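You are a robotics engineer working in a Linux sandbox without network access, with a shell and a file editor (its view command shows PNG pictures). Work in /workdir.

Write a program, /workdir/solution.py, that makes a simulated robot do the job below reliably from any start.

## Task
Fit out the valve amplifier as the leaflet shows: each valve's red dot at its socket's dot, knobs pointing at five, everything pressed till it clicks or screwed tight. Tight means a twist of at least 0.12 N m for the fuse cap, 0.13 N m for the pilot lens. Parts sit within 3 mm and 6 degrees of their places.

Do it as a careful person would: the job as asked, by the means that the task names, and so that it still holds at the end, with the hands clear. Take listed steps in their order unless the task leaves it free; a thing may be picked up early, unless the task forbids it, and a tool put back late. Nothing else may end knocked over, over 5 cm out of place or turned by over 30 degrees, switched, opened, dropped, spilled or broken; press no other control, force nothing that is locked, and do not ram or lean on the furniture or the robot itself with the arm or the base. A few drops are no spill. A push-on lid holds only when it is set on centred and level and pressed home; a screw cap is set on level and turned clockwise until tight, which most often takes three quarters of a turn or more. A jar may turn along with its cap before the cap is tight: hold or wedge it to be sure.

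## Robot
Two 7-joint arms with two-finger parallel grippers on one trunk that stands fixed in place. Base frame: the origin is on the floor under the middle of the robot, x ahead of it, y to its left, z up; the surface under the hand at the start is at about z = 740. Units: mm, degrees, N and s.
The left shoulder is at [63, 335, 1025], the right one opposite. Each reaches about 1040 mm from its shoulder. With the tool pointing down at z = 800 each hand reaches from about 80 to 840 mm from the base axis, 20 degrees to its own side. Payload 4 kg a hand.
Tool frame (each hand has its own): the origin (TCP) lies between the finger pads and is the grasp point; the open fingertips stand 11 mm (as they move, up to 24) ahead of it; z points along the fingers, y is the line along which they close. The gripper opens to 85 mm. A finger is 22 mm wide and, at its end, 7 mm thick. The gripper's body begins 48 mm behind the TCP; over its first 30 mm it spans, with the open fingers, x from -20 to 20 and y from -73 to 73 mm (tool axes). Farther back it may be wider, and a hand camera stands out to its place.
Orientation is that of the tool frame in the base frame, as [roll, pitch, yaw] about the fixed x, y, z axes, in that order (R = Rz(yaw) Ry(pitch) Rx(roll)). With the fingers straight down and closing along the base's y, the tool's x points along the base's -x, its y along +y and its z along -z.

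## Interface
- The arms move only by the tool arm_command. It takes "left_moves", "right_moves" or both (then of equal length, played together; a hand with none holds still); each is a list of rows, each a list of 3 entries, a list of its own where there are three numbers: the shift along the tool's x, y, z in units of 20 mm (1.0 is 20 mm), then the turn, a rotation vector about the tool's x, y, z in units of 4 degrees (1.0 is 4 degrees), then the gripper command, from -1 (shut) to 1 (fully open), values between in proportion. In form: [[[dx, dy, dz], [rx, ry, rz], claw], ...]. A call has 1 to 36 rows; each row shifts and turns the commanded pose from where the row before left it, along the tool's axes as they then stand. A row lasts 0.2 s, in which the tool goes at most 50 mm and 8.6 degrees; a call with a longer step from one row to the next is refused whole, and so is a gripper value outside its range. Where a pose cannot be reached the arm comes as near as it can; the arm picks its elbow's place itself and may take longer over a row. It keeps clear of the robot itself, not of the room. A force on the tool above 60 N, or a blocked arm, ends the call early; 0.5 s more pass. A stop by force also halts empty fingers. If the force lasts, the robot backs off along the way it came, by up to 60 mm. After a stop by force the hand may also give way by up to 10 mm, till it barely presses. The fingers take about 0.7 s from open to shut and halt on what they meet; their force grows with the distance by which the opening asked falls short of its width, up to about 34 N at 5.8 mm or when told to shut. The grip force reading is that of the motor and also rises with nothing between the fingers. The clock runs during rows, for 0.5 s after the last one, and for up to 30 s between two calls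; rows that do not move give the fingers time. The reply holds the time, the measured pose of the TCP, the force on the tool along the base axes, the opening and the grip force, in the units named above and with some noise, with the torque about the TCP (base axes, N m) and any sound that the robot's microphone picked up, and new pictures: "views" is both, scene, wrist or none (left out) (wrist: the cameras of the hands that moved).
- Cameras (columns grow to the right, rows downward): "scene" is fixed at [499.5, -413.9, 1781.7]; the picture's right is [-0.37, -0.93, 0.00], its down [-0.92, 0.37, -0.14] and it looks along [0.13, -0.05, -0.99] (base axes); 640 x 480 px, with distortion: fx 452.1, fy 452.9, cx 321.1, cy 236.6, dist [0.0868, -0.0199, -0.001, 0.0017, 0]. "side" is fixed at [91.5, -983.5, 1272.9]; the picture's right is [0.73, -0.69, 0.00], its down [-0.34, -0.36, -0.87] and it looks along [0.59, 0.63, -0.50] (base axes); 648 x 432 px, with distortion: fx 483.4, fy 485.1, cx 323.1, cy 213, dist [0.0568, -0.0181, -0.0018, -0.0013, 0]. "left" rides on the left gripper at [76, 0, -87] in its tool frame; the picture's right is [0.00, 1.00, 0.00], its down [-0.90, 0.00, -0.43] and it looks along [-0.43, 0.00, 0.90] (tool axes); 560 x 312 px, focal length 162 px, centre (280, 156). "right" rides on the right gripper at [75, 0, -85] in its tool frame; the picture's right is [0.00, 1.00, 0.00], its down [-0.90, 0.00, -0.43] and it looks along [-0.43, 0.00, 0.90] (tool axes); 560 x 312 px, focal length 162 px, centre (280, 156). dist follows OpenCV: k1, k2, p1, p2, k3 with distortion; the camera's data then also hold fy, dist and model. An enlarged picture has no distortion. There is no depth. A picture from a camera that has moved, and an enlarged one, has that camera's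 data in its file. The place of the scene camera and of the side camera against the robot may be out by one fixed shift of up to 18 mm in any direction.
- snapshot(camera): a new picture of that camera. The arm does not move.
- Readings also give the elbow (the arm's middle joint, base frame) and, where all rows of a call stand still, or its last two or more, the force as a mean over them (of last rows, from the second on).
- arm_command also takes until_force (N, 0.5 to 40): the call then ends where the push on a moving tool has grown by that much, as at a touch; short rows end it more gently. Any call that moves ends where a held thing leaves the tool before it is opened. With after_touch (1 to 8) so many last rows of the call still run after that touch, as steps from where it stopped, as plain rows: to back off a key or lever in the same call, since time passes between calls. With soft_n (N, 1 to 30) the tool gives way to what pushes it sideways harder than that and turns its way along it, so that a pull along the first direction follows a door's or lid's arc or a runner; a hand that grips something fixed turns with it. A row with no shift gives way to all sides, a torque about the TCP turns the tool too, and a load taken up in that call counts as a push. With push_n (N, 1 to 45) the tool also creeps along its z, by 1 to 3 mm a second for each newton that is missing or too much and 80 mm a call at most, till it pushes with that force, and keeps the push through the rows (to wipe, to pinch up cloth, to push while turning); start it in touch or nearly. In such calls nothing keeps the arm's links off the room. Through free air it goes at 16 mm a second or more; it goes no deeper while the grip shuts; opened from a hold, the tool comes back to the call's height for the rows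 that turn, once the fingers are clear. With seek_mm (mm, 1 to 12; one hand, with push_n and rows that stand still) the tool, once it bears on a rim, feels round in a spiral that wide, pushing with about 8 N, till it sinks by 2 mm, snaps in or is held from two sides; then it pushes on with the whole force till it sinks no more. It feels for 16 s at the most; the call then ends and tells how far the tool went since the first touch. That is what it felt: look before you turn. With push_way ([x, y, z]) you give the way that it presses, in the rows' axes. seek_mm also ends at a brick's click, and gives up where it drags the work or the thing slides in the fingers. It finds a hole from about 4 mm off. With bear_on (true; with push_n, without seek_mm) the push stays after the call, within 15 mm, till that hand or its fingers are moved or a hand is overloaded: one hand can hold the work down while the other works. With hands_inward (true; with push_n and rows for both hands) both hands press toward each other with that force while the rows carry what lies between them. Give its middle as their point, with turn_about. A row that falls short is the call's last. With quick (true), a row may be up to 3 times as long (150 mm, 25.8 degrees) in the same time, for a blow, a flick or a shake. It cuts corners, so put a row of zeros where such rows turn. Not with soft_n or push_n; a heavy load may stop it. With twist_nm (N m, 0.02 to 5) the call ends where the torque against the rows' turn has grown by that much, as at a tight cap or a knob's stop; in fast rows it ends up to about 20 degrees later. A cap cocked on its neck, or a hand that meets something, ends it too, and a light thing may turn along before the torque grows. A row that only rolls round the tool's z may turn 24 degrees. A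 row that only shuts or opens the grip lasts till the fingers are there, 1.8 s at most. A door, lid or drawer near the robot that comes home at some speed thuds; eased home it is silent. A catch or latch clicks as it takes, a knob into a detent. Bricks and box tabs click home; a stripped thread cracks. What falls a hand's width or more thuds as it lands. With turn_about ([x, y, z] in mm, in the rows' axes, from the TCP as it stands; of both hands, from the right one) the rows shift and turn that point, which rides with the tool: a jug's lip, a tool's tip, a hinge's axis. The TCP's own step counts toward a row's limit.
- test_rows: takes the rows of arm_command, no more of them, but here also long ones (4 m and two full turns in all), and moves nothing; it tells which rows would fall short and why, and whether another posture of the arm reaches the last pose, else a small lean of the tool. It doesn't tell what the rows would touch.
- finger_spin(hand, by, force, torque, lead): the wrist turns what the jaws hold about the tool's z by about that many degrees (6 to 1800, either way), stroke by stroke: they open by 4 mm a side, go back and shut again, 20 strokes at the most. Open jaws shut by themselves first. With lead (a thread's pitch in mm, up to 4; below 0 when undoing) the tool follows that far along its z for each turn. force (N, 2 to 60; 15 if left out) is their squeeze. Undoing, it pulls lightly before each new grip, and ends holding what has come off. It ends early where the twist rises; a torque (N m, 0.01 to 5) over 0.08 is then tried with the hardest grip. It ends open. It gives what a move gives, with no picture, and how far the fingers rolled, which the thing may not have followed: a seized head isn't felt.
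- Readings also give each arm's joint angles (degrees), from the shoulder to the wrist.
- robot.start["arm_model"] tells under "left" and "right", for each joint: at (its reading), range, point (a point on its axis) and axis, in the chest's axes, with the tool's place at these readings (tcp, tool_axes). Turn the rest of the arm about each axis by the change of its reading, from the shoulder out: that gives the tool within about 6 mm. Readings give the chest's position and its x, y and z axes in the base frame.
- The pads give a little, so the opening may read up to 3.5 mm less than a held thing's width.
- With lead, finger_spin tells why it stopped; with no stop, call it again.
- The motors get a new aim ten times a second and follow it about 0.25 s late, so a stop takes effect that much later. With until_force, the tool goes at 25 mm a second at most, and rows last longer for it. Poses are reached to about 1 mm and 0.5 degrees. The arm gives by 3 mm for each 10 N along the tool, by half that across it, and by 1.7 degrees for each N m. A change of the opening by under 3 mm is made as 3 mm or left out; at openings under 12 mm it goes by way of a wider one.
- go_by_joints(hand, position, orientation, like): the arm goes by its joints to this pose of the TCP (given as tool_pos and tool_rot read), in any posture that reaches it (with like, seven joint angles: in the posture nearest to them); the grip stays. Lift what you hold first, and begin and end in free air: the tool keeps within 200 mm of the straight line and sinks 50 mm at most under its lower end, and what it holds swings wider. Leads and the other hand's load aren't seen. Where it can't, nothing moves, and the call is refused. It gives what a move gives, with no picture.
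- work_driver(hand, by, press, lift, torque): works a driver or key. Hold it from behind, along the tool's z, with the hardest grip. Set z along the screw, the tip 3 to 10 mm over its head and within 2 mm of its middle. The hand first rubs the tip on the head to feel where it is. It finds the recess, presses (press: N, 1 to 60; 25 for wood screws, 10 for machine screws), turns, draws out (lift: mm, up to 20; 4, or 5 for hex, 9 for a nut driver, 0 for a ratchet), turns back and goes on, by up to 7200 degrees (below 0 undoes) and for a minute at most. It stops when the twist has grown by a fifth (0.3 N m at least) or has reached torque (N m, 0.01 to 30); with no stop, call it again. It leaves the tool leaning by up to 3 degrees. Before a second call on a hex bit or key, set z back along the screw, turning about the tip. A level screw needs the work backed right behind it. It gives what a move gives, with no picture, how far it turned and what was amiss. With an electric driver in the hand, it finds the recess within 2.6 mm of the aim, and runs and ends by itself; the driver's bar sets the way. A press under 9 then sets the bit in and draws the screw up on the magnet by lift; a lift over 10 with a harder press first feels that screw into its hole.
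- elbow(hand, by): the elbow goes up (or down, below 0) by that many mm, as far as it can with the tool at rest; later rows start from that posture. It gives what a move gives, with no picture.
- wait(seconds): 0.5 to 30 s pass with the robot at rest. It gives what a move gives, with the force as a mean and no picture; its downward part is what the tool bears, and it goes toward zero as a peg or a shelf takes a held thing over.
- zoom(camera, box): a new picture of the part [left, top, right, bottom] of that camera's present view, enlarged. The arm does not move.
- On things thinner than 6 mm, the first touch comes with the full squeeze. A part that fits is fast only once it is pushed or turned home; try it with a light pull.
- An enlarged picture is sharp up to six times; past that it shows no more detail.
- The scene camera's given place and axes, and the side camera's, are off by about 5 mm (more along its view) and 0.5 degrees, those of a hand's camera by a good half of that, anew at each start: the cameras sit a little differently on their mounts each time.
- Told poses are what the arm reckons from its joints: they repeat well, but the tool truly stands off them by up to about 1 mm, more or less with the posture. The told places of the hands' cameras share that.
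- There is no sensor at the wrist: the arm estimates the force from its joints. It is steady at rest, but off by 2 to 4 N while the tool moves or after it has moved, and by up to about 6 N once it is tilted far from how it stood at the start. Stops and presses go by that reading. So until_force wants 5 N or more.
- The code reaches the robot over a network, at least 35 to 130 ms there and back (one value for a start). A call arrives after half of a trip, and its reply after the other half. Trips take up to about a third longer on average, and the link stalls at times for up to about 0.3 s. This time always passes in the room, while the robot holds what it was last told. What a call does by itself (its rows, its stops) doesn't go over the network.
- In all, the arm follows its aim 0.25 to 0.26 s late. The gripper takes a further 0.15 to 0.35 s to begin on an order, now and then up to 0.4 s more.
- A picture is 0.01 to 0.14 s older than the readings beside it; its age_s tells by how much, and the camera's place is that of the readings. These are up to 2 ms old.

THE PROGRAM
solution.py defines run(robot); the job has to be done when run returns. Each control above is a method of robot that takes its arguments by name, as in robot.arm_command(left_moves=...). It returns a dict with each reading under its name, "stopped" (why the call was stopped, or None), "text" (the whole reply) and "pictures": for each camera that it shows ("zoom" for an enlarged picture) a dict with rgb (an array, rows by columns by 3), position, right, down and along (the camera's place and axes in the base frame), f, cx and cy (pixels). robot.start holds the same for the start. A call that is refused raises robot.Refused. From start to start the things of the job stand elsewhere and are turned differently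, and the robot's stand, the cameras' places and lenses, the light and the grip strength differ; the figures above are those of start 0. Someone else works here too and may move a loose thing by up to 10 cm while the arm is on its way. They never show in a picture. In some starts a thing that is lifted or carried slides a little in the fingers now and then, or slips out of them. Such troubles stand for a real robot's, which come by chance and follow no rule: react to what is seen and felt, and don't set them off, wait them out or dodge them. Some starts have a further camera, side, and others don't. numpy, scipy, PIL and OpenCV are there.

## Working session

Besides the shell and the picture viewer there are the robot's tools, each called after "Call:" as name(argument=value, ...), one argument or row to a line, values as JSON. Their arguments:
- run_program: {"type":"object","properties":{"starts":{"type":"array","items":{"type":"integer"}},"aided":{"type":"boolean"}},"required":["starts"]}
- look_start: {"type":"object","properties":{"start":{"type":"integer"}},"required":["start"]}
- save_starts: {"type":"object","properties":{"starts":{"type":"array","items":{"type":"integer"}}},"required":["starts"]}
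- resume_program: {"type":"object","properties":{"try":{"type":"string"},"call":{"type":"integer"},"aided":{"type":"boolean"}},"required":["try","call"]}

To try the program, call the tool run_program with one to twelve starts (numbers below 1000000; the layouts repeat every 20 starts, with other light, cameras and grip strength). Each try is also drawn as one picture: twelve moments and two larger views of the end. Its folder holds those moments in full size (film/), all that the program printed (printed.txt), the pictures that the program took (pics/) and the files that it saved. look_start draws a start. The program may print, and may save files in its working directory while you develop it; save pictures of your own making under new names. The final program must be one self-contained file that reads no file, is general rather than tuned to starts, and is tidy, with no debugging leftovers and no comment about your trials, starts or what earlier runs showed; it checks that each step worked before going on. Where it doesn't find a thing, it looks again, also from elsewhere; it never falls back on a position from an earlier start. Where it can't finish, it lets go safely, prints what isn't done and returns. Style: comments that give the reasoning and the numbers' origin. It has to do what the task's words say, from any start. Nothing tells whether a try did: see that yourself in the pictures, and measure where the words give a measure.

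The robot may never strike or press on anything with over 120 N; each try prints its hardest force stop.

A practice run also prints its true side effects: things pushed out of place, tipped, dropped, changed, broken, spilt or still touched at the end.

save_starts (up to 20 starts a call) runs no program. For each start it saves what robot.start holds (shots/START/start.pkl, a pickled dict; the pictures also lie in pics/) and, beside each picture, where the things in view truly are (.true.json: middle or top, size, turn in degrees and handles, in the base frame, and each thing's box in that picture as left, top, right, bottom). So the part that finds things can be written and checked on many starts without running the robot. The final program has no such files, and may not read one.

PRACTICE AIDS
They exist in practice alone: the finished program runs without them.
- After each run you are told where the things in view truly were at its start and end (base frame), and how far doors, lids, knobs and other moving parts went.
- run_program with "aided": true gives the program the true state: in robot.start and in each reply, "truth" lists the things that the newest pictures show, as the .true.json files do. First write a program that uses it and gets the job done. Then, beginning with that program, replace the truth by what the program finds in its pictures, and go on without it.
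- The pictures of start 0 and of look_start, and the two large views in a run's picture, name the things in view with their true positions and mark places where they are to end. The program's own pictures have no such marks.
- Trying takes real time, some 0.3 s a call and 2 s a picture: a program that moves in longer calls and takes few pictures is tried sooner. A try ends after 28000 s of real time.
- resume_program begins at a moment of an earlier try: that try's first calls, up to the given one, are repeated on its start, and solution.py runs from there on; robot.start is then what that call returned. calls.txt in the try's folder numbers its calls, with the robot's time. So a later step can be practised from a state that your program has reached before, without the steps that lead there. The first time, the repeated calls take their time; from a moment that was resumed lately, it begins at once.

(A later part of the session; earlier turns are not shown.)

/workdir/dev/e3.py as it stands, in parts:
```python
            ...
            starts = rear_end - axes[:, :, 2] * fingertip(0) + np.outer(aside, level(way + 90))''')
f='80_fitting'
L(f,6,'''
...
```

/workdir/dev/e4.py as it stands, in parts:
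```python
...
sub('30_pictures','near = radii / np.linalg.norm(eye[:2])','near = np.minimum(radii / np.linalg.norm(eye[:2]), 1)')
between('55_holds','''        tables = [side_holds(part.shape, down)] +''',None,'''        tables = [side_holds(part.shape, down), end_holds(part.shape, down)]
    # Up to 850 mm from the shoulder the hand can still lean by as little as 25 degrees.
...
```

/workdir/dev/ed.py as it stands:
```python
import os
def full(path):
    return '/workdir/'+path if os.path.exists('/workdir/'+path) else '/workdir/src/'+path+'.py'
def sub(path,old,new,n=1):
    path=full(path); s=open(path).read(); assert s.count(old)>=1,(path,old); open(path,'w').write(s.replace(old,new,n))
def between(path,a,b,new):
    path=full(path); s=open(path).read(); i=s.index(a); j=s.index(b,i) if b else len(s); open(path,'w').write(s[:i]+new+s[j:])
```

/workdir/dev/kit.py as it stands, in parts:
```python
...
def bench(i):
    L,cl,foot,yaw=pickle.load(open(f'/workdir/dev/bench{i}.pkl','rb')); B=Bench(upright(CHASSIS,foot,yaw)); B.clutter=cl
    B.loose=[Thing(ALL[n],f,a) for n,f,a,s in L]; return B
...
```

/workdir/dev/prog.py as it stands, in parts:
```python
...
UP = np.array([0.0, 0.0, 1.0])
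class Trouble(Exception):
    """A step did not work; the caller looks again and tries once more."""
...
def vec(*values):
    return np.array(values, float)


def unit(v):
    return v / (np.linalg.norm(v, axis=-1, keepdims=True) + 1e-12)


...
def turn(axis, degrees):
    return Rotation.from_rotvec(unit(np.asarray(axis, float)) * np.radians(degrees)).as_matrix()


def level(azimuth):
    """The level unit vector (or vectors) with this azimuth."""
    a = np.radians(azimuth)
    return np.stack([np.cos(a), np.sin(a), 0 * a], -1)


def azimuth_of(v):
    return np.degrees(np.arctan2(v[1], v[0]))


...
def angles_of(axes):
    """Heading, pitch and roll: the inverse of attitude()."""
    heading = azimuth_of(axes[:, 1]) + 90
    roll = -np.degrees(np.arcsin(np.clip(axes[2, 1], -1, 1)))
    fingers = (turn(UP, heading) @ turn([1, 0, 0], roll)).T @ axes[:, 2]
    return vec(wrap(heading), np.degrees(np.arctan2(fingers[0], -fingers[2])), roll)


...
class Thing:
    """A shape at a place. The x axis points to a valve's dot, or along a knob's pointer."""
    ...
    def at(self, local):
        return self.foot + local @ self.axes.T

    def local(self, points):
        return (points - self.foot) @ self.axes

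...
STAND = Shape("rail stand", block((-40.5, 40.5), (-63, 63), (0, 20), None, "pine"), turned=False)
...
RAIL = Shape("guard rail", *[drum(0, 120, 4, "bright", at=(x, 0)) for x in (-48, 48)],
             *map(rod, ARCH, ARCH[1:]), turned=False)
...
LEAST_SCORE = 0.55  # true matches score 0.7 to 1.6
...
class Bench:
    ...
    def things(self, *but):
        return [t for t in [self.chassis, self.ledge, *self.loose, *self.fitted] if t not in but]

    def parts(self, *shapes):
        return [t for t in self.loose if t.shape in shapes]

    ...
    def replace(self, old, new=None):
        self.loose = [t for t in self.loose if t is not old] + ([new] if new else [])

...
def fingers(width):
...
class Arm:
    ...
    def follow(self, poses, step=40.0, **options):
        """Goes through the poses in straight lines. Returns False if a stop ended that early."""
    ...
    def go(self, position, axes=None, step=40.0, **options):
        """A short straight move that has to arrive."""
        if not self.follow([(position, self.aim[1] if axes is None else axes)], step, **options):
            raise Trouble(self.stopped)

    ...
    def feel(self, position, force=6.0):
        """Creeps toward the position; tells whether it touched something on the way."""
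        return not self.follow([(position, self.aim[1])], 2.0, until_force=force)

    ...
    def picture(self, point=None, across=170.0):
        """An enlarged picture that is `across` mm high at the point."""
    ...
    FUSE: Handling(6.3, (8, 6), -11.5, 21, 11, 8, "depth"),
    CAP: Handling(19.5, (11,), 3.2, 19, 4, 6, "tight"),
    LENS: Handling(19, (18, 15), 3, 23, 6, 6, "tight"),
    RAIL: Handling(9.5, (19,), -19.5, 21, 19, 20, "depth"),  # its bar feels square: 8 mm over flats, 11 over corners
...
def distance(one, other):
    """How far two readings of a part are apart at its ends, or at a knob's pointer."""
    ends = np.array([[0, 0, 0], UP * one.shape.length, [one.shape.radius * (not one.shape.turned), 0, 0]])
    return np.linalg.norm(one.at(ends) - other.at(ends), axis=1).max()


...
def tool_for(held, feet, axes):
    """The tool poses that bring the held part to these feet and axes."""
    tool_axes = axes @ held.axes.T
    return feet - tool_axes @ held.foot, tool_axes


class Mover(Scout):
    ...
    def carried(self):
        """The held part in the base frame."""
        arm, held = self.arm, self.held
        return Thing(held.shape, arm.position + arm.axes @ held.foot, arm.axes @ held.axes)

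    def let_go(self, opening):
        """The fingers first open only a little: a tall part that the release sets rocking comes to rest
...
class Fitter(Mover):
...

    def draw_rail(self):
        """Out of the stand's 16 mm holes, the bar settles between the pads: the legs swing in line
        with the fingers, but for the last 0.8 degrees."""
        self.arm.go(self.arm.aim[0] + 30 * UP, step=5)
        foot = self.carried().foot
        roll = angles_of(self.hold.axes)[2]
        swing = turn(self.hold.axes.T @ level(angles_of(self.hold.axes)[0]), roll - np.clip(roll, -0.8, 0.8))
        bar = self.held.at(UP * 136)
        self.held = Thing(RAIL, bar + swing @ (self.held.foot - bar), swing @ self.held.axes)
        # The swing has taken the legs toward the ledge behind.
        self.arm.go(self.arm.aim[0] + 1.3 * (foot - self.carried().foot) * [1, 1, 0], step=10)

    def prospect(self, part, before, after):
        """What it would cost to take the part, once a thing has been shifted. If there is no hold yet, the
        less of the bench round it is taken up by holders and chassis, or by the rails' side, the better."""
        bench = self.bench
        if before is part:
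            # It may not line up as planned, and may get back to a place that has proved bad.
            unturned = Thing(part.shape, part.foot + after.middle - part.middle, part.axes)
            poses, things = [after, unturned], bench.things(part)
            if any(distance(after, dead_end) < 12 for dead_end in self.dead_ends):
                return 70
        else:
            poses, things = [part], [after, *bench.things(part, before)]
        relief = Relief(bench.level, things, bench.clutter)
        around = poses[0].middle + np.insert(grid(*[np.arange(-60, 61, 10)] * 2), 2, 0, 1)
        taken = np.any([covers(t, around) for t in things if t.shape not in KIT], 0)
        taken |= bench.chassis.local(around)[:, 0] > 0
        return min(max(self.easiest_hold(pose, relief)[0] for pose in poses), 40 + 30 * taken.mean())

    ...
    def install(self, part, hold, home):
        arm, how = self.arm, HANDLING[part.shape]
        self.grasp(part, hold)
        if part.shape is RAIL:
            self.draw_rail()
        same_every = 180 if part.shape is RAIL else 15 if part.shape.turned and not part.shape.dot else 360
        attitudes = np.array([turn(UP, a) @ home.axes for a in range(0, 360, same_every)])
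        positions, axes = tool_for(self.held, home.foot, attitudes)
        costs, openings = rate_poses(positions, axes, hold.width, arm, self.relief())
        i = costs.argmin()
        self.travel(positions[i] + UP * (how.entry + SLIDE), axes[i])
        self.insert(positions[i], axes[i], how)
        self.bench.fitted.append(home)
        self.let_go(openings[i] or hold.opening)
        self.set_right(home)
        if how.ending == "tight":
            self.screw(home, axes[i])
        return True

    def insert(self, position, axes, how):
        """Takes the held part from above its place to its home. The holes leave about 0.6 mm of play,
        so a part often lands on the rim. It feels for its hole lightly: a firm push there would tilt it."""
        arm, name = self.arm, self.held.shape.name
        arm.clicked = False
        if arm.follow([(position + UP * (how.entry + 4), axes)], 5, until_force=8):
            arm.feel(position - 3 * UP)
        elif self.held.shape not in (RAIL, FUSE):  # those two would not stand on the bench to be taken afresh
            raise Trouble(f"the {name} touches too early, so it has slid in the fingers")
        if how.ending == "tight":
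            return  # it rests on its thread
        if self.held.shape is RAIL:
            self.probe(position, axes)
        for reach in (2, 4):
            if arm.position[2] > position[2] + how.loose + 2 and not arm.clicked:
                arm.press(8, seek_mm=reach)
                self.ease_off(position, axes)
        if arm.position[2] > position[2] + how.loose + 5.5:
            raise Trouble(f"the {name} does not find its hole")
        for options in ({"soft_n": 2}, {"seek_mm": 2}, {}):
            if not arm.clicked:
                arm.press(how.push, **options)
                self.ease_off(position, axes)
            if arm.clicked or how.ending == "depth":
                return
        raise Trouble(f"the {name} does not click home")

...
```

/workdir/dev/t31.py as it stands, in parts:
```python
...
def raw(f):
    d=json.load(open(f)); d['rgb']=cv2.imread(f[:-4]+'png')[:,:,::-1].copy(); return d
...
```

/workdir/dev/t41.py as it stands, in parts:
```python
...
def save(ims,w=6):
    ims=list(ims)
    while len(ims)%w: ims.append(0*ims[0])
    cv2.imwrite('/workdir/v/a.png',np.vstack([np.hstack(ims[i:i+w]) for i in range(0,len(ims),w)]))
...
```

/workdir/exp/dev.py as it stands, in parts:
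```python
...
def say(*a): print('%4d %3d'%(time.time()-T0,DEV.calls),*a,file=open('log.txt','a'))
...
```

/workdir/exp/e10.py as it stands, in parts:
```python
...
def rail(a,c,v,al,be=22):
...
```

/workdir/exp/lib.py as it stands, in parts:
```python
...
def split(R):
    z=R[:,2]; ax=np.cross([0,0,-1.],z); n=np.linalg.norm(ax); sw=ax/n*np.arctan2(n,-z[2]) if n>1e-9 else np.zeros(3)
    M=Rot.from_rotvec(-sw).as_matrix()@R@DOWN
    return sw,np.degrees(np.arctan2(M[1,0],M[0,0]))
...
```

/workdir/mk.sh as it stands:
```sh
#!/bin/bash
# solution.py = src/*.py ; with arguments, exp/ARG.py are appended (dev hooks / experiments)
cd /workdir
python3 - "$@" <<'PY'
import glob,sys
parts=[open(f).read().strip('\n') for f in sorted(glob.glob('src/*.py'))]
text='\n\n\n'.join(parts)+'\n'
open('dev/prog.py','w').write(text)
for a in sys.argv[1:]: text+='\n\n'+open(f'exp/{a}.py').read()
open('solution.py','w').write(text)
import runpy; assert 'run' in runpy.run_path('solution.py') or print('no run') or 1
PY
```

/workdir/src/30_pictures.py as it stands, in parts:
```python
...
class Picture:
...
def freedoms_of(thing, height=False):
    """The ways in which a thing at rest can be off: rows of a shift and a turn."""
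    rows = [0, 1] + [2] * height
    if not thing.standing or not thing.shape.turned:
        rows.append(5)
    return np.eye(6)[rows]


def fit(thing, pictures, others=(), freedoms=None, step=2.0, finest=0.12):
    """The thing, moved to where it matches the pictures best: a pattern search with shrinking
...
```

View /workdir/runs/065_start279/film.png

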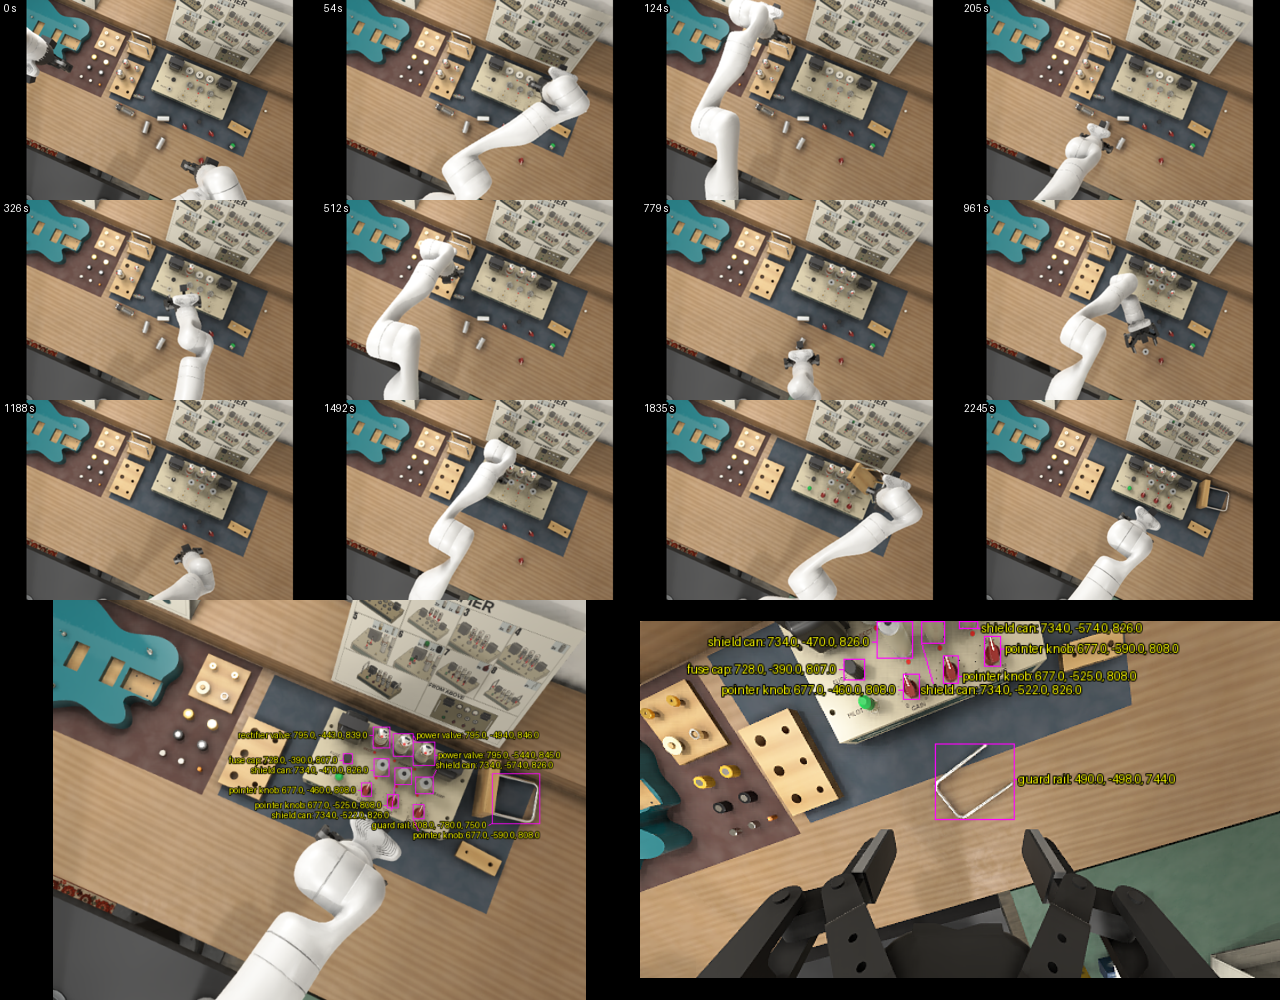

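```bash
cd /workdir && cp -r src src_bak5 && cd dev && cat > e1.py <<'E'
from ed import *
between('80_fitting','    def draw_rail(self):','    def prospect(','''    def draw_rail(self, rail):
        """Out of the stand's 16 mm holes, the bar settles between the pads: the legs swing in line
        with the fingers, but for the last 0.8 degrees."""
        arm = self.arm
        arm.go(arm.aim[0] + 30 * UP, step=5)
        foot = self.carried().foot
        roll = angles_of(self.hold.axes)[2]
        swing = turn(self.hold.axes.T @ level(angles_of(self.hold.axes)[0]), roll - np.clip(roll, -0.8, 0.8))
        bar = self.held.at(UP * 136)
        self.held = Thing(RAIL, bar + swing @ (self.held.foot - bar), swing @ self.held.axes)
        # The swing has taken the legs toward the ledge behind.
        arm.go(arm.aim[0] + 1.3 * (foot - self.carried().foot) * [1, 1, 0], step=10)
        if self.lifts_stand(rail):
            # Leaning legs can jam in their holes. To set the stand down with them upright, the hand
            # has to come nearer: by 5 mm for each degree that it leant.
            nearer = min(5 * abs(roll), 32) * level(azimuth_of(arm.shoulder - rail.foot))
            position, axes = tool_for(self.held, rail.foot + nearer, rail.axes)
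            arm.follow([(position + 30 * UP, axes)], 5)
            arm.feel(position - 5 * UP)
            arm.go(position + 30 * UP, axes, 5)
            if self.lifts_stand(rail):
                arm.feel(position - 5 * UP)
                self.let_go(self.hold.opening)
                raise Trouble("the guard rail sticks in its stand", *self.bench.parts(STAND, RAIL))
        for stand in self.bench.parts(STAND):
            self.restock(stand)

    def lifts_stand(self, rail):
        """Whether the stand matches a picture better hanging on the held rail than left on the bench."""
        now = self.carried()
        for stand in self.bench.parts(STAND):
            hanging = Thing(STAND, now.at(rail.local(stand.foot)), now.axes @ rail.axes.T @ stand.axes)
            views = [self.arm.picture(hanging.middle, 220)]
            left = Thing(STAND, vec(*hanging.foot[:2], stand.foot[2]), stand.axes)
            hanging, left = (fit(t, views, step=8, finest=0.5) for t in (hanging, left))
            say("STAND", hanging.score, left.score, hanging.foot, left.foot, stand.foot)
            if hanging.score > left.score:
                return True
        return False

''')
sub('80_fitting','''        for stand in self.bench.parts(STAND):
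            self.restock(stand)
''','')
sub('80_fitting','self.draw_rail()','self.draw_rail(part)')
sub('80_fitting','''        if how.ending == "tight":
            return  # it rests on its thread
        if self.held.shape is RAIL:''','''        if self.held.shape is RAIL:''')
sub('80_fitting','''        if arm.position[2] > position[2] + how.loose + 5.5:''','''        if how.ending == "tight":
            return  # it rests on its thread
        if arm.position[2] > position[2] + how.loose + 5.5:''')
sub('55_holds','3.2, 19, 4, 6, "tight"','3.2, 19, 2, 6, "tight"')
sub('55_holds','3, 23, 6, 6, "tight"','3, 23, 2, 6, "tight"')
E
python e1.py && cd .. && ./mk.sh dev job && echo "067_start296 760" > dev/resume.txt; ls runs/065_start279/ck_* | sort -t_ -k3 -n | tr '\n' ' '
```

```text
runs/065_start279/ck_138.pkl runs/065_start279/ck_156.pkl runs/065_start279/ck_183.pkl runs/065_start279/ck_236.pkl runs/065_start279/ck_252.pkl runs/065_start279/ck_269.pkl runs/065_start279/ck_314.pkl runs/065_start279/ck_361.pkl runs/065_start279/ck_403.pkl runs/065_start279/ck_420.pkl runs/065_start279/ck_472.pkl runs/065_start279/ck_489.pkl runs/065_start279/ck_540.pkl runs/065_start279/ck_556.pkl runs/065_start279/ck_627.pkl runs/065_start279/ck_654.pkl runs/065_start279/ck_670.pkl runs/065_start279/ck_686.pkl runs/065_start279/ck_702.pkl runs/065_start279/ck_925.pkl runs/065_start279/ck_954.pkl runs/065_start279/ck_983.pkl runs/065_start279/ck_1009.pkl runs/065_start279/ck_1035.pkl runs/065_start279/ck_1061.pkl runs/065_start279/ck_1088.pkl 
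```

Call:
resume_program(
  try="067_start296",
  call=760,
)

```text
start 296: the program ran to its end; ended at 2044 s after 77 calls; force stops 0; side effects: none; picture: runs/068_start296/film.png
truly, at the start (base frame, mm): pilot bulb middle [584.0, -857.0, 752.0], turned -58.0 degrees; guard rail middle [797.0, -176.0, 814.0], turned 2.0 degrees; guard rail middle [845.0, -174.0, 814.0], turned 2.0 degrees; rectifier valve middle [705.0, -189.0, 791.0], turned -65.0 degrees; power valve middle [656.0, -112.0, 756.0], turned 131.0 degrees; power valve middle [470.0, -144.0, 756.0], turned 40.0 degrees; preamp valve middle [704.0, -285.0, 750.0], turned 81.0 degrees; shield can middle [410.0, -389.0, 754.0], turned 170.0 degrees; preamp valve middle [645.0, -245.0, 782.0], turned -45.0 degrees; shield can middle [742.0, -125.0, 754.0], turned 128.0 degrees; preamp valve middle [541.0, -226.0, 750.0], turned 1.0 degrees; shield can middle [602.0, -322.0, 754.0], turned 52.0 degrees; pointer knob middle [493.0, -489.0, 750.0], turned 27.0 degrees; pointer knob middle [553.0, -509.0, 750.0], turned -119.0 degrees; pointer knob middle [480.0, -616.0, 750.0], turned 81.0 degrees; fuse cap middle [572.0, -440.0, 750.0], turned -9.0 degrees
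truly, at the end (base frame, mm): pilot bulb middle [679.0, -389.0, 806.0], turned -13.0 degrees; guard rail middle [740.0, -657.0, 844.0], turned -90.0 degrees; guard rail middle [741.0, -323.0, 844.0], turned 90.0 degrees; rectifier valve middle [795.0, -443.0, 838.0], turned -90.0 degrees; power valve middle [795.0, -494.0, 845.0], turned -90.0 degrees; power valve middle [795.0, -545.0, 845.0], turned -89.0 degrees; preamp valve middle [734.0, -574.0, 823.0], turned -90.0 degrees; shield can middle [734.0, -574.0, 826.0], turned 151.0 degrees; preamp valve middle [734.0, -470.0, 823.0], turned -90.0 degrees; shield can middle [734.0, -522.0, 826.0], turned -46.0 degrees; preamp valve middle [734.0, -522.0, 823.0], turned -90.0 degrees; shield can middle [734.0, -470.0, 826.0], turned -88.0 degrees; pointer knob middle [677.0, -525.0, 808.0], turned -89.0 degrees; pointer knob middle [677.0, -460.0, 808.0], turned -89.0 degrees; pointer knob middle [677.0, -590.0, 808.0], turned -90.0 degrees; fuse cap middle [728.0, -390.0, 807.0], turned 6.0 degrees
```

```bash
cd /workdir; cut -c1-200 runs/068_start296/log.txt | head -70; echo "065_start279 702" > dev/resume.txt
```

```text
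 731 760 > fit_part guard rail [ 739.7 -657.5  843. ] yaw-0.1 s0.00
 732 760 > examine guard rail [ 845.1 -174.1  813. ] yaw92.3 s1.22
 736 762 < examine guard rail [ 845.1 -174.6  813. ] yaw92.2 s1.20
 736 762 > examine guard rail [ 797.1 -176.1  813. ] yaw92.2 s1.19
 737 764 < examine guard rail [ 797.3 -176.3  813. ] yaw92.2 s1.16
 738 764 > install guard rail [ 797.3 -176.3  813. ] yaw92.2 s1.16 ([ -4.2   1.2 144.6], A[ 0. 26. -8.], 9.50, 29.50) guard rail [ 739.7 -657.5  843. ] yaw-0.1 s0.00
 738 764 > grasp guard rail [ 797.3 -176.3  813. ] yaw92.2 s1.16 ([ -4.2   1.2 144.6], A[ 0. 26. -8.], 9.50, 29.50)
 742 769       arm_co {'until_force': 8} [ 796.7 -180.4  887.2] F [ 1.7 -0.1  0.1] w 30.0 []
 745 773 STAND 1.0344469446221274 1.13975506365666 [ 835.4 -185.4  773.6] [ 836.  -177.6  739. ] [ 821.3 -175.2  739. ]
 750 776       arm_co {'until_force': 8} [ 735.2 -658.   942.2] F [ 2.5 -1.8  1.9] w 8.0 []
 753 777       arm_co {'until_force': 6.0} [ 735.7 -657.8  917.7] F [ 4.5 -1.3  6.3] w 8.0 []
 755 778       arm_co {'until_force': 6.0} [ 735.7 -657.6  917.7] F [ 4.6 -1.2  7.1] w 8.0 []
 758 779       arm_co {'push_n': 20, 'soft_n': 2} [ 736.3 -659.2  917. ] F [ 1.9 -0.5 20.3] w 8.0 []
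 764 783 > inspect guard rail [ 739.7 -657.5  843. ] yaw-0.1 s0.00
 766 785 < inspect guard rail [ 739.4 -657.8  843. ] yaw-0.4 s0.00
 766 785 < install True
 766 785 > fit_part guard rail [ 740.5 -323.5  843. ] yaw-0.1 s0.00
 766 785 > examine guard rail [ 845.1 -174.6  813. ] yaw92.2 s1.20
 769 788 < examine guard rail [ 860.3 -175.5  813. ] yaw90.3 s1.25
 769 788 > install guard rail [ 860.3 -175.5  813. ] yaw90.3 s1.25 ([ -1.7   3.2 144.9], A[  0.  10. -20.], 9.50, 29.50) guard rail [ 740.5 -323.5  843. ] yaw-0.1 s0.00
 769 788 > grasp guard rail [ 860.3 -175.5  813. ] yaw90.3 s1.25 ([ -1.7   3.2 144.9], A[  0.  10. -20.], 9.50, 29.50)
 772 792 > examine guard rail [ 860.3 -175.5  813. ] yaw90.3 s1.25
 774 794 < examine guard rail [ 860.3 -178.1  813. ] yaw90.6 s1.22
 774 794 ! grasp the guard rail is no longer where it was
 774 794 ! install the guard rail is no longer where it was
 774 794 > recover the guard rail is no longer where it was
 774 794 > look_again (guard rail [ 860.3 -175.5  813. ] yaw90.3 s1.25)
 776 796 > examine guard rail [ 859.8 -177.9  813. ] yaw90.0 s1.17
 778 799 < examine guard rail [ 859.7 -177.6  813. ] yaw90.2 s1.20
 778 799 STOCK missing {}
 779 799 > examine guard rail [ 859.7 -177.6  813. ] yaw90.2 s1.20
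 780 801 < examine guard rail [ 859.6 -177.1  813. ] yaw90.4 s1.23
 780 801 > install guard rail [ 859.6 -177.1  813. ] yaw90.4 s1.23 ([  1.7   3.9 144.7], A[-180.   10.   24.], 9.50, 29.50) guard rail [ 740.5 -323.5  843. ] yaw-0.1 s0.00
 780 801 > grasp guard rail [ 859.6 -177.1  813. ] yaw90.4 s1.23 ([  1.7   3.9 144.7], A[-180.   10.   24.], 9.50, 29.50)
 785 806       arm_co {'until_force': 8} [ 855.6 -176.   887.8] F [ 2.6 -0.8  0.8] w 29.2 []
 788 810 STAND 1.0396217050148588 1.2616935718080797 [ 835.5 -177.4  771.1] [ 838.5 -177.4  739. ] [ 834.6 -178.   739. ]
 792 813       arm_co {'until_force': 8} [ 739.3 -323.9  943.3] F [ 3.5 -2.2  1.4] w 8.0 []
 794 814       arm_co {'until_force': 6.0} [ 739.3 -324.   937.6] F [ 2.6 -1.3  0.9] w 7.6 ['stopped in row 6 (right hand): the force on the tool changed by as much as was asked; the commanded pose no
 796 816       arm_co {'until_force': 6.0} [ 739.7 -322.7  937.9] F [ 2.6 -1.2  1.4] w 7.6 ['stopped in row 6 (right hand): the force on the tool changed by as much as was asked; the commanded pose no
 798 818       arm_co {'until_force': 6.0} [ 739.1 -324.7  929. ] F [ 0.9 -2.6  0. ] w 7.6 []
 800 819       arm_co {'until_force': 6.0} [ 738.9 -323.8  917.6] F [-0.2 -4.1  3. ] w 7.6 []
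 803 820       arm_co {'push_n': 20, 'soft_n': 2} [ 738.8 -323.9  917.4] F [ 0.9 -3.5 19.1] w 8.0 []
 807 824 > inspect guard rail [ 740.5 -323.5  843. ] yaw-0.1 s0.00
 809 826 < inspect guard rail [ 740.8 -327.5  842.9] yaw0.1 s0.00
 809 826 > grasp guard rail [ 740.8 -327.5  842.9] yaw0.1 s0.00 ([ -1.7   0.  145.5], A[ 0. 10.  0.], 9.50, 29.50)
 812 830       arm_co {'until_force': 8} [ 739.9 -332.1  918.5] F [ 2.5 -2.5  1.6] w 29.2 []
 817 835 > inspect guard rail [ 740.5 -323.5  843. ] yaw-0.1 s0.00
 819 837 < inspect guard rail [ 740.6 -323.4  843. ] yaw-0.2 s0.00
 819 837 < install True
```

Call:
resume_program(
  try="065_start279",
  call=702,
)

```text
start 279: the program ran to its end; ended at 1712 s after 67 calls; force stops 0; side effects: none; picture: runs/069_start279/film.png
truly, at the start (base frame, mm): pilot bulb middle [770.0, -845.0, 752.0], turned -135.0 degrees; guard rail middle [791.0, -180.0, 814.0], turned 2.0 degrees; guard rail middle [839.0, -178.0, 814.0], turned 2.0 degrees; rectifier valve middle [709.0, -150.0, 791.0], turned -65.0 degrees; power valve middle [649.0, -151.0, 798.0], turned -130.0 degrees; power valve middle [505.0, -232.0, 756.0], turned -179.0 degrees; preamp valve middle [710.0, -206.0, 782.0], turned -120.0 degrees; shield can middle [430.0, -452.0, 754.0], turned -7.0 degrees; preamp valve middle [650.0, -207.0, 782.0], turned -45.0 degrees; shield can middle [472.0, -358.0, 754.0], turned 6.0 degrees; preamp valve middle [592.0, -265.0, 750.0], turned -169.0 degrees; shield can middle [542.0, -417.0, 754.0], turned 111.0 degrees; pointer knob middle [550.0, -525.0, 750.0], turned -44.0 degrees; pointer knob middle [569.0, -652.0, 750.0], turned -34.0 degrees; pointer knob middle [433.0, -657.0, 750.0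], turned 103.0 degrees; fuse cap middle [597.0, -581.0, 750.0], turned 127.0 degrees
truly, at the end (base frame, mm): pilot bulb middle [678.0, -390.0, 806.0], turned -123.0 degrees; guard rail middle [741.0, -657.0, 844.0], turned -90.0 degrees; guard rail middle [741.0, -323.0, 844.0], turned -90.0 degrees; rectifier valve middle [795.0, -443.0, 838.0], turned -90.0 degrees; power valve middle [795.0, -545.0, 845.0], turned -89.0 degrees; power valve middle [795.0, -494.0, 845.0], turned -90.0 degrees; preamp valve middle [734.0, -522.0, 823.0], turned -90.0 degrees; shield can middle [734.0, -522.0, 826.0], turned 78.0 degrees; preamp valve middle [734.0, -470.0, 823.0], turned -91.0 degrees; shield can middle [734.0, -470.0, 826.0], turned 47.0 degrees; preamp valve middle [734.0, -574.0, 823.0], turned -91.0 degrees; shield can middle [734.0, -574.0, 826.0], turned 63.0 degrees; pointer knob middle [677.0, -460.0, 808.0], turned -90.0 degrees; pointer knob middle [677.0, -525.0, 808.0], turned -90.0 degrees; pointer knob middle [677.0, -590.0, 808.0], turned -90.0 degrees; fuse cap middle [728.0, -390.0, 807.0], turned 157.0 degrees
```

```bash
cd /workdir; cut -c1-200 runs/069_start279/log.txt | grep -E "STAND|install|!"; cd dev; cat > t72.py <<'E'
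from t41 import *
ims=[]
for run in ('068_start296','069_start279'):
    fs=sorted(glob.glob(f'/workdir/runs/{run}/pics/*_zoom.json'),key=lambda f:int(os.path.basename(f).split('_')[0]))
    print(len(fs))
    for f in fs:
        d=raw(f); a=np.array(d['along']); 
        if d['position'][2]<1060 and d['position'][1]>-330 and d['position'][0]>700: ims.append(d['rgb'][:,:,::-1]); print(f,d['position'])
save(ims,3)
E
python t72.py
```

```text
 545 706 > install guard rail [ 790.9 -180.6  814.3] yaw92.3 s1.22 ([ -3.    1.3 145.1], A[ 0. 18. -8.], 9.50, 29.50) guard rail [ 739.9 -656.7  844.3] yaw-0.0 s0.00
 552 715 STAND 1.177244426824172 0.9230347480198831 [ 806.7 -179.3  773.9] [ 821.7 -176.8  740.3] [ 815.  -179.5  740.3]
 556 719 STAND 0.98683218645346 1.2388847852413354 [ 777.3 -188.6  769.4] [ 783.3 -186.1  740.3] [ 815.  -179.5  740.3]
 568 731 < install True
 576 741 > install guard rail [ 816.2 -185.6  814.3] yaw91.8 s1.21 ([ -3.    1.9 145. ], A[  0.  18. -12.], 9.50, 29.50) guard rail [ 739.9 -322.7  844.3] yaw-0.0 s0.00
 581 750 STAND 0.3381355227268347 0.14391701995629141 [ 761.2 -188.1  766.9] [ 779.2 -186.4  740.3] [ 782.7 -186.2  740.3]
 583 754 STAND 0.30302083119738854 1.048920755504575 [ 729.8 -191.   760.9] [ 697.8 -184.5  740.3] [ 782.7 -186.2  740.3]
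 596 769 < install True
16
/workdir/runs/068_start296/pics/830_zoom.json [775.1, -150.9, 1029.3]
/workdir/runs/068_start296/pics/835_zoom.json [757.8, -151.1, 1027.3]
/workdir/runs/068_start296/pics/854_zoom.json [810.1, -117.0, 1014.3]
/workdir/runs/068_start296/pics/868_zoom.json [800.4, -235.7, 1013.0]
/workdir/runs/068_start296/pics/873_zoom.json [745.1, -236.9, 1007.1]
15
/workdir/runs/069_start279/pics/772_zoom.json [769.0, -138.9, 1025.4]
/workdir/runs/069_start279/pics/777_zoom.json [751.2, -139.5, 1023.3]
/workdir/runs/069_start279/pics/781_zoom.json [756.8, -145.0, 1024.2]
/workdir/runs/069_start279/pics/808_zoom.json [784.2, -143.2, 1025.3]
/workdir/runs/069_start279/pics/813_zoom.json [756.5, -144.2, 1022.2]
/workdir/runs/069_start279/pics/817_zoom.json [775.7, -146.9, 1015.6]
```

View /workdir/v/a.png

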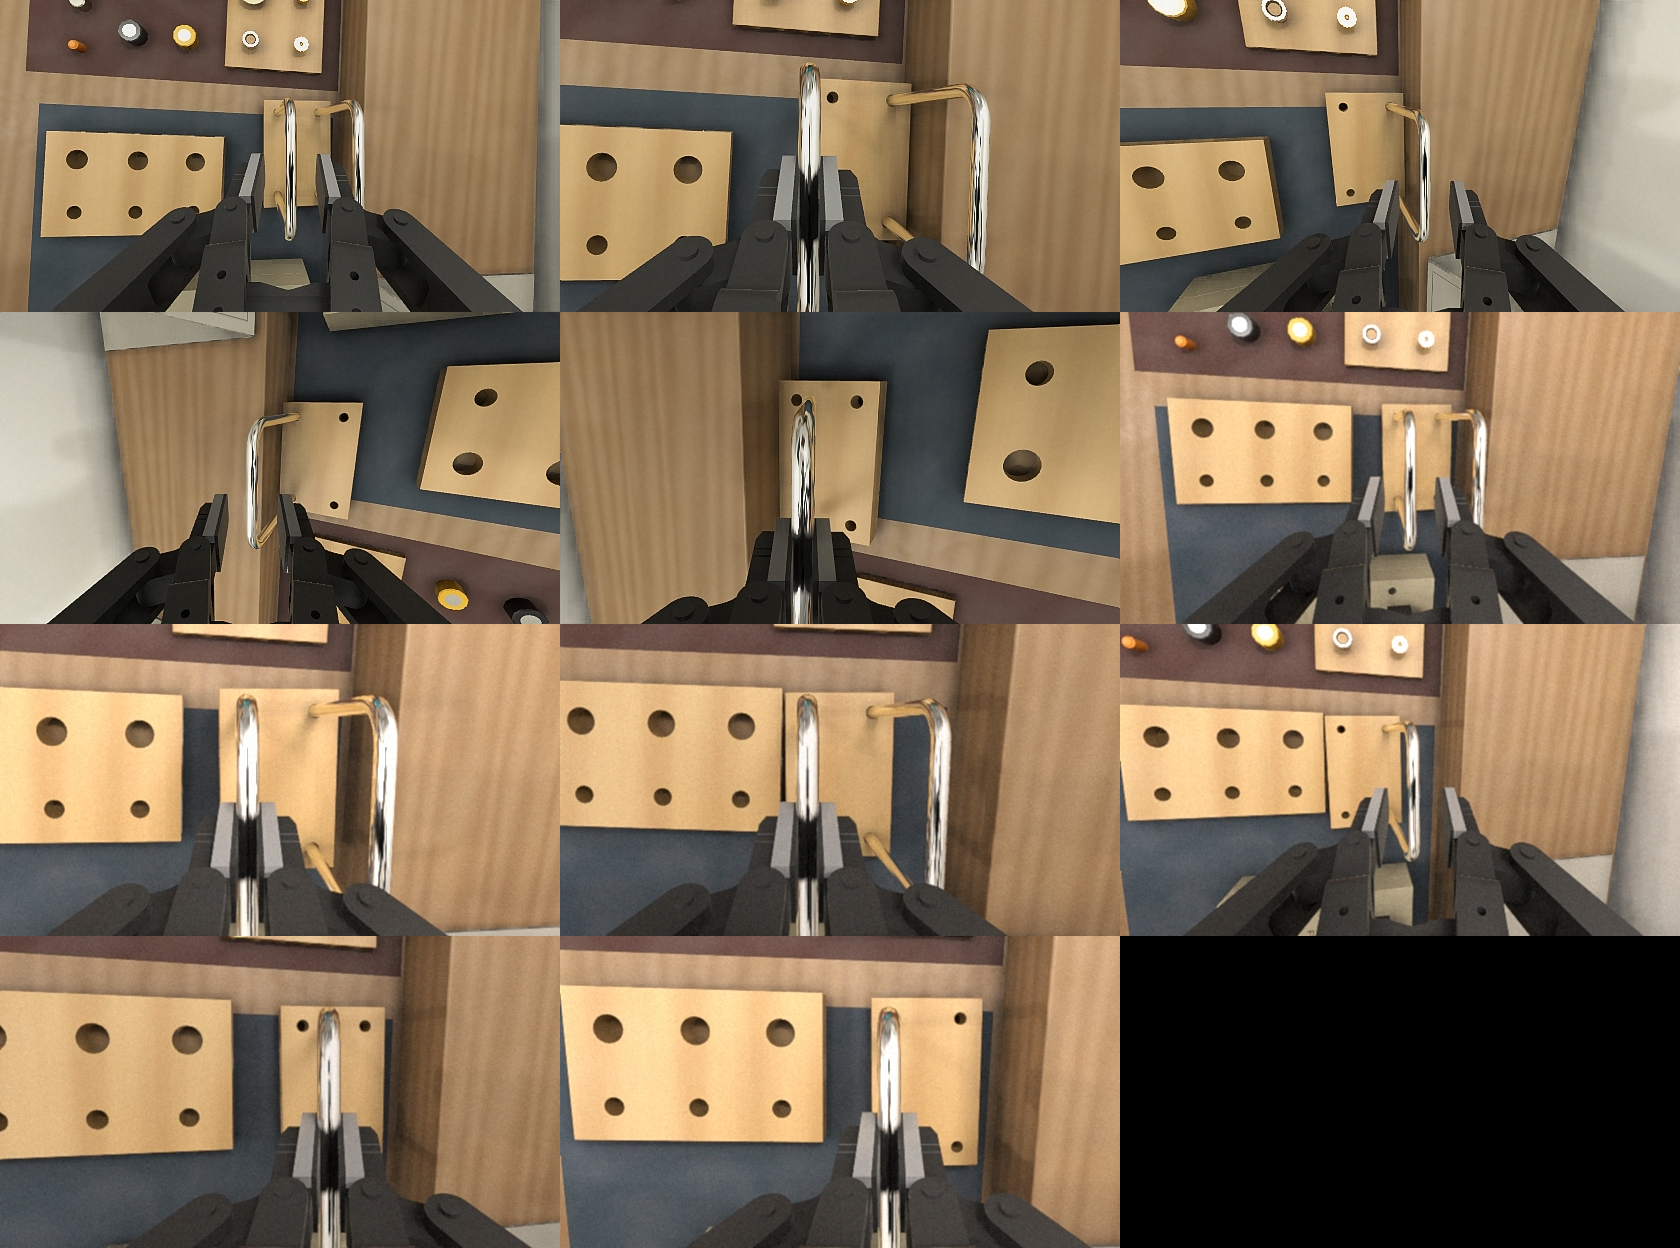

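```bash
cd /workdir/dev && cat > e2.py <<'E'
from ed import *
between('80_fitting','        # The swing has taken the legs toward the ledge behind.','    def prospect(','''        # The swing has taken the legs toward the ledge behind.
        swung = (self.carried().foot - foot) * [1, 1, 0]
        arm.go(arm.aim[0] - 1.3 * swung, step=10)
        for stand in self.bench.parts(STAND):
            # Legs that lean toward the stand's middle can jam in their holes under its weight.
            if swung @ (stand.foot - rail.foot) > 0 and self.lifts(stand, rail):
                self.shed(stand, rail, min(5 * abs(roll), 32) * level(azimuth_of(arm.shoulder - rail.foot)))

    def lifts(self, stand, rail):
        """Whether the stand matches a picture best where it would hang on the held rail. Left on the
        bench, it may have slid along with the legs' swing."""
        now, swing = self.carried(), unit((stand.foot - rail.foot) * [1, 1, 0])
        hanging = Thing(STAND, now.at(rail.local(stand.foot)), now.axes @ rail.axes.T @ stand.axes)
        views = [self.arm.picture(hanging.middle, 220)]
        found, *left = (fit(t, views, step=4) for t in (hanging, *[stand.moved(swing * d) for d in (0, 12, 24)]))
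        say("STAND", found.score, distance(found, hanging), found.foot - hanging.foot, [(t.score, t.foot - stand.foot) for t in left])
        return distance(found, hanging) < 15 and found.score > max(LEAST_SCORE, *[t.score for t in left])

    def shed(self, stand, rail, shift):
        """Sets the stand down with the legs upright, and draws the rail again. For that the hand has
        to come nearer: the shift is 5 mm for each degree that it leant."""
        arm, moved = self.arm, stand.moved(shift)
        position, axes = tool_for(self.held, rail.foot + shift, rail.axes)
        arm.follow([(position + 30 * UP, axes)], 5)
        arm.feel(position - 5 * UP)
        arm.go(position + 30 * UP, axes, 5)
        if self.lifts(moved, rail.moved(shift)):
            arm.feel(position - 5 * UP)
            self.let_go(self.hold.opening)
            raise Trouble("the guard rail sticks in its stand", stand, *self.bench.parts(RAIL))
        for thing in self.bench.parts(STAND, RAIL):
            self.bench.replace(thing, thing.moved(shift))

''')
E
python e2.py && cd .. && ./mk.sh dev job && echo "065_start279 702" > dev/resume.txt
```

```text
(no output)
```

Call:
resume_program(
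  try="065_start279",
  call=702,
)

```text
start 279: the program ran to its end; ended at 1689 s after 50 calls; force stops 0; side effects: none; picture: runs/070_start279/film.png
truly, at the start (base frame, mm): pilot bulb middle [770.0, -845.0, 752.0], turned -135.0 degrees; guard rail middle [791.0, -180.0, 814.0], turned 2.0 degrees; guard rail middle [839.0, -178.0, 814.0], turned 2.0 degrees; rectifier valve middle [709.0, -150.0, 791.0], turned -65.0 degrees; power valve middle [649.0, -151.0, 798.0], turned -130.0 degrees; power valve middle [505.0, -232.0, 756.0], turned -179.0 degrees; preamp valve middle [710.0, -206.0, 782.0], turned -120.0 degrees; shield can middle [430.0, -452.0, 754.0], turned -7.0 degrees; preamp valve middle [650.0, -207.0, 782.0], turned -45.0 degrees; shield can middle [472.0, -358.0, 754.0], turned 6.0 degrees; preamp valve middle [592.0, -265.0, 750.0], turned -169.0 degrees; shield can middle [542.0, -417.0, 754.0], turned 111.0 degrees; pointer knob middle [550.0, -525.0, 750.0], turned -44.0 degrees; pointer knob middle [569.0, -652.0, 750.0], turned -34.0 degrees; pointer knob middle [433.0, -657.0, 750.0], turned 103.0 degrees; fuse cap middle [597.0, -581.0, 750.0], turned 127.0 degrees
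truly, at the end (base frame, mm): guard rail middle [741.0, -657.0, 844.0], turned -90.0 degrees; guard rail middle [741.0, -323.0, 844.0], turned -90.0 degrees; rectifier valve middle [795.0, -443.0, 838.0], turned -90.0 degrees; power valve middle [795.0, -545.0, 845.0], turned -89.0 degrees; power valve middle [795.0, -494.0, 845.0], turned -90.0 degrees; shield can middle [734.0, -522.0, 826.0], turned 78.0 degrees; shield can middle [734.0, -470.0, 826.0], turned 47.0 degrees; shield can middle [734.0, -574.0, 826.0], turned 63.0 degrees; pointer knob middle [677.0, -460.0, 808.0], turned -90.0 degrees; pointer knob middle [677.0, -525.0, 808.0], turned -90.0 degrees; pointer knob middle [677.0, -590.0, 808.0], turned -90.0 degrees; fuse cap middle [728.0, -390.0, 807.0], turned 157.0 degrees; pilot lens middle [678.0, -390.0, 811.0], turned 46.0 degrees; valve amplifier chassis middle [740.0, -490.0, 798.0], turned -90.0 degrees; valve rack middle [649.0, -177.0, 750.0], turned -90.0 degrees; rail block middle [836.0, -178.0, 752.0], turned -89.0 degrees
```

```bash
cd /workdir; cut -c1-250 runs/070_start279/log.txt | grep -E "STAND|install|!|examine"; echo "067_start296 760" > dev/resume.txt
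```

```text
   0 702 > examine guard rail [ 838.8 -177.9  814.3] yaw92.3 s1.19
   2 704 < examine guard rail [ 839.3 -179.1  814.3] yaw92.1 s1.13
   2 704 > examine guard rail [ 790.9 -181.1  814.3] yaw92.4 s1.22
   3 706 < examine guard rail [ 791.  -181.2  814.3] yaw92.2 s1.13
   3 706 > install guard rail [ 791.  -181.2  814.3] yaw92.2 s1.13 ([ -3.    1.3 145.1], A[ 0. 18. -8.], 9.50, 29.50) guard rail [ 739.9 -656.7  844.3] yaw-0.0 s0.00
  10 715 STAND 0.8737881667835123 8.83306148523215 [ 8.5 -2.4  0. ] [(np.float64(1.1565330886948204), array([10.1,  0.5,  0. ])), (np.float64(1.156812069360351), array([10.2,  0.4,  0. ])), (np.float64(1.2381720553765567), array([21.3,  0.5,  0. ]))]
  23 729 < install True
  23 729 > examine guard rail [ 839.3 -179.1  814.3] yaw92.1 s1.13
  25 732 < examine guard rail [ 848.6 -179.6  814.3] yaw91.8 s1.17
  25 732 > install guard rail [ 848.6 -179.6  814.3] yaw91.8 s1.17 ([ -1.7   2.9 145. ], A[  0.  10. -18.], 9.50, 29.50) guard rail [ 739.9 -322.7  844.3] yaw-0.0 s0.00
  41 752 < install True
```

```bash
cd /workdir/dev && cat > t73.py <<'E'
from t41 import *
for run,c,f,hang,tilt,shift in (('069_start279','065_start279/ck_702.pkl',777,[806.7,-179.3,773.9],-7.2,0),('069_start279','065_start279/ck_702.pkl',781,[783.5,-186,769.4],0,-32),('068_start296','067_start296/ck_760.pkl',835,[816,-176,773.6],-7.2,0)):
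    J=ck(c); B=J.bench; stand=B.parts(STAND)[0]; stand=stand.moved(vec(shift,shift*.2,0))
    p=Picture(raw(f'/workdir/runs/{run}/pics/{f}_zoom.json'),J.arm.camera)
    R=p.told_axes@J.arm.eye_axes.T; p.hand=Thing(fingers(8),p.told_eye-R@J.arm.eye,R)
    h=Thing(STAND,vec(*hang),turn([0,1,0],tilt)@stand.axes)
    for others in ((),B.things(stand,B.ledge,*B.parts(RAIL))):
        F=fit(h,[p],others,step=4); print(f,'hang',round(F.score,2),F.foot-h.foot,[(round(t.score,2),(t.foot-stand.foot)[:2]) for t in [fit(stand.moved(stand.axes[:,0]*d),[p],others,step=4) for d in (0,12,24)]])
    F=fit(h,[p],(),freedoms_of(h,True),step=4); G=fit(stand,[p],(),freedoms_of(h,True),step=8); print('   free',F.score,F.foot,G.score,G.foot)
    for dz in (0,10,20,30,40):
        # along the line of sight
        ray=(p.eye-h.middle)/(p.eye-h.middle)[2]; t=h.moved(ray*(stand.foot[2]+dz-h.foot[2])); print('   ',dz,[round(fit(Thing(STAND,t.foot,a),[p],step=4).score,2) for a in (h.axes,stand.axes)],end='')
    print()
E
python t73.py
```

```text
777 hang 1.18 [0.1 0.1 0. ] [(np.float64(0.97), array([6.9, 3.8])), (np.float64(0.94), array([6.7, 3.8])), (np.float64(0.96), array([23.9, -0.7]))]
777 hang 1.18 [0.1 0.1 0. ] [(np.float64(0.99), array([6.6, 3.8])), (np.float64(0.98), array([4.1, 3.6])), (np.float64(1.03), array([21.1,  4.5]))]
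   free 1.2094394509533992 [ 807.4 -179.2  772.3] 1.104956672779601 [ 823.5 -175.   730.1]
    0 [np.float64(0.94), np.float64(0.9)]    10 [np.float64(0.99), np.float64(0.98)]    20 [np.float64(0.99), np.float64(0.92)]    30 [np.float64(1.19), np.float64(1.14)]    40 [np.float64(1.02), np.float64(1.1)]
781 hang 0.97 [-6.9 -2.5  0. ] [(np.float64(1.25), array([ 0.4, -0.1])), (np.float64(1.26), array([ 0.5, -0.1])), (np.float64(0.79), array([24.9,  1.1]))]
781 hang 0.97 [-6.9 -2.5  0. ] [(np.float64(1.25), array([ 0.4, -0.1])), (np.float64(1.26), array([ 0.5, -0.1])), (np.float64(0.79), array([24.9,  1.1]))]
   free 1.2253418792505644 [ 781.  -186.8  751.9] 1.2777776700397236 [ 783.3 -186.2  743. ]
    0 [np.float64(1.25), np.float64(1.25)]    10 [np.float64(1.23), np.float64(1.23)]    20 [np.float64(1.08), np.float64(1.08)]    30 [np.float64(0.98), np.float64(0.98)]    40 [np.float64(0.72), np.float64(0.72)]
835 hang 0.9 [ 6.2 -5.6  0. ] [(np.float64(1.14), array([14.5, -2.1])), (np.float64(1.22), array([16.1, -1.6])), (np.float64(1.3), array([24.9, -1.4]))]
835 hang 0.9 [ 6.2 -5.6  0. ] [(np.float64(1.25), array([14.9, -2.1])), (np.float64(1.36), array([22. , -2.3])), (np.float64(1.31), array([22. , -2.4]))]
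   free 1.1293415087465652 [ 826.1 -180.7  762.6] 1.5278620331912918 [ 849.8 -173.3  706.6]
    0 [np.float64(1.12), np.float64(1.21)]    10 [np.float64(1.16), np.float64(1.15)]    20 [np.float64(1.07), np.float64(1.14)]    30 [np.float64(1.01), np.float64(1.01)]    40 [np.float64(0.82), np.float64(0.87)]
```

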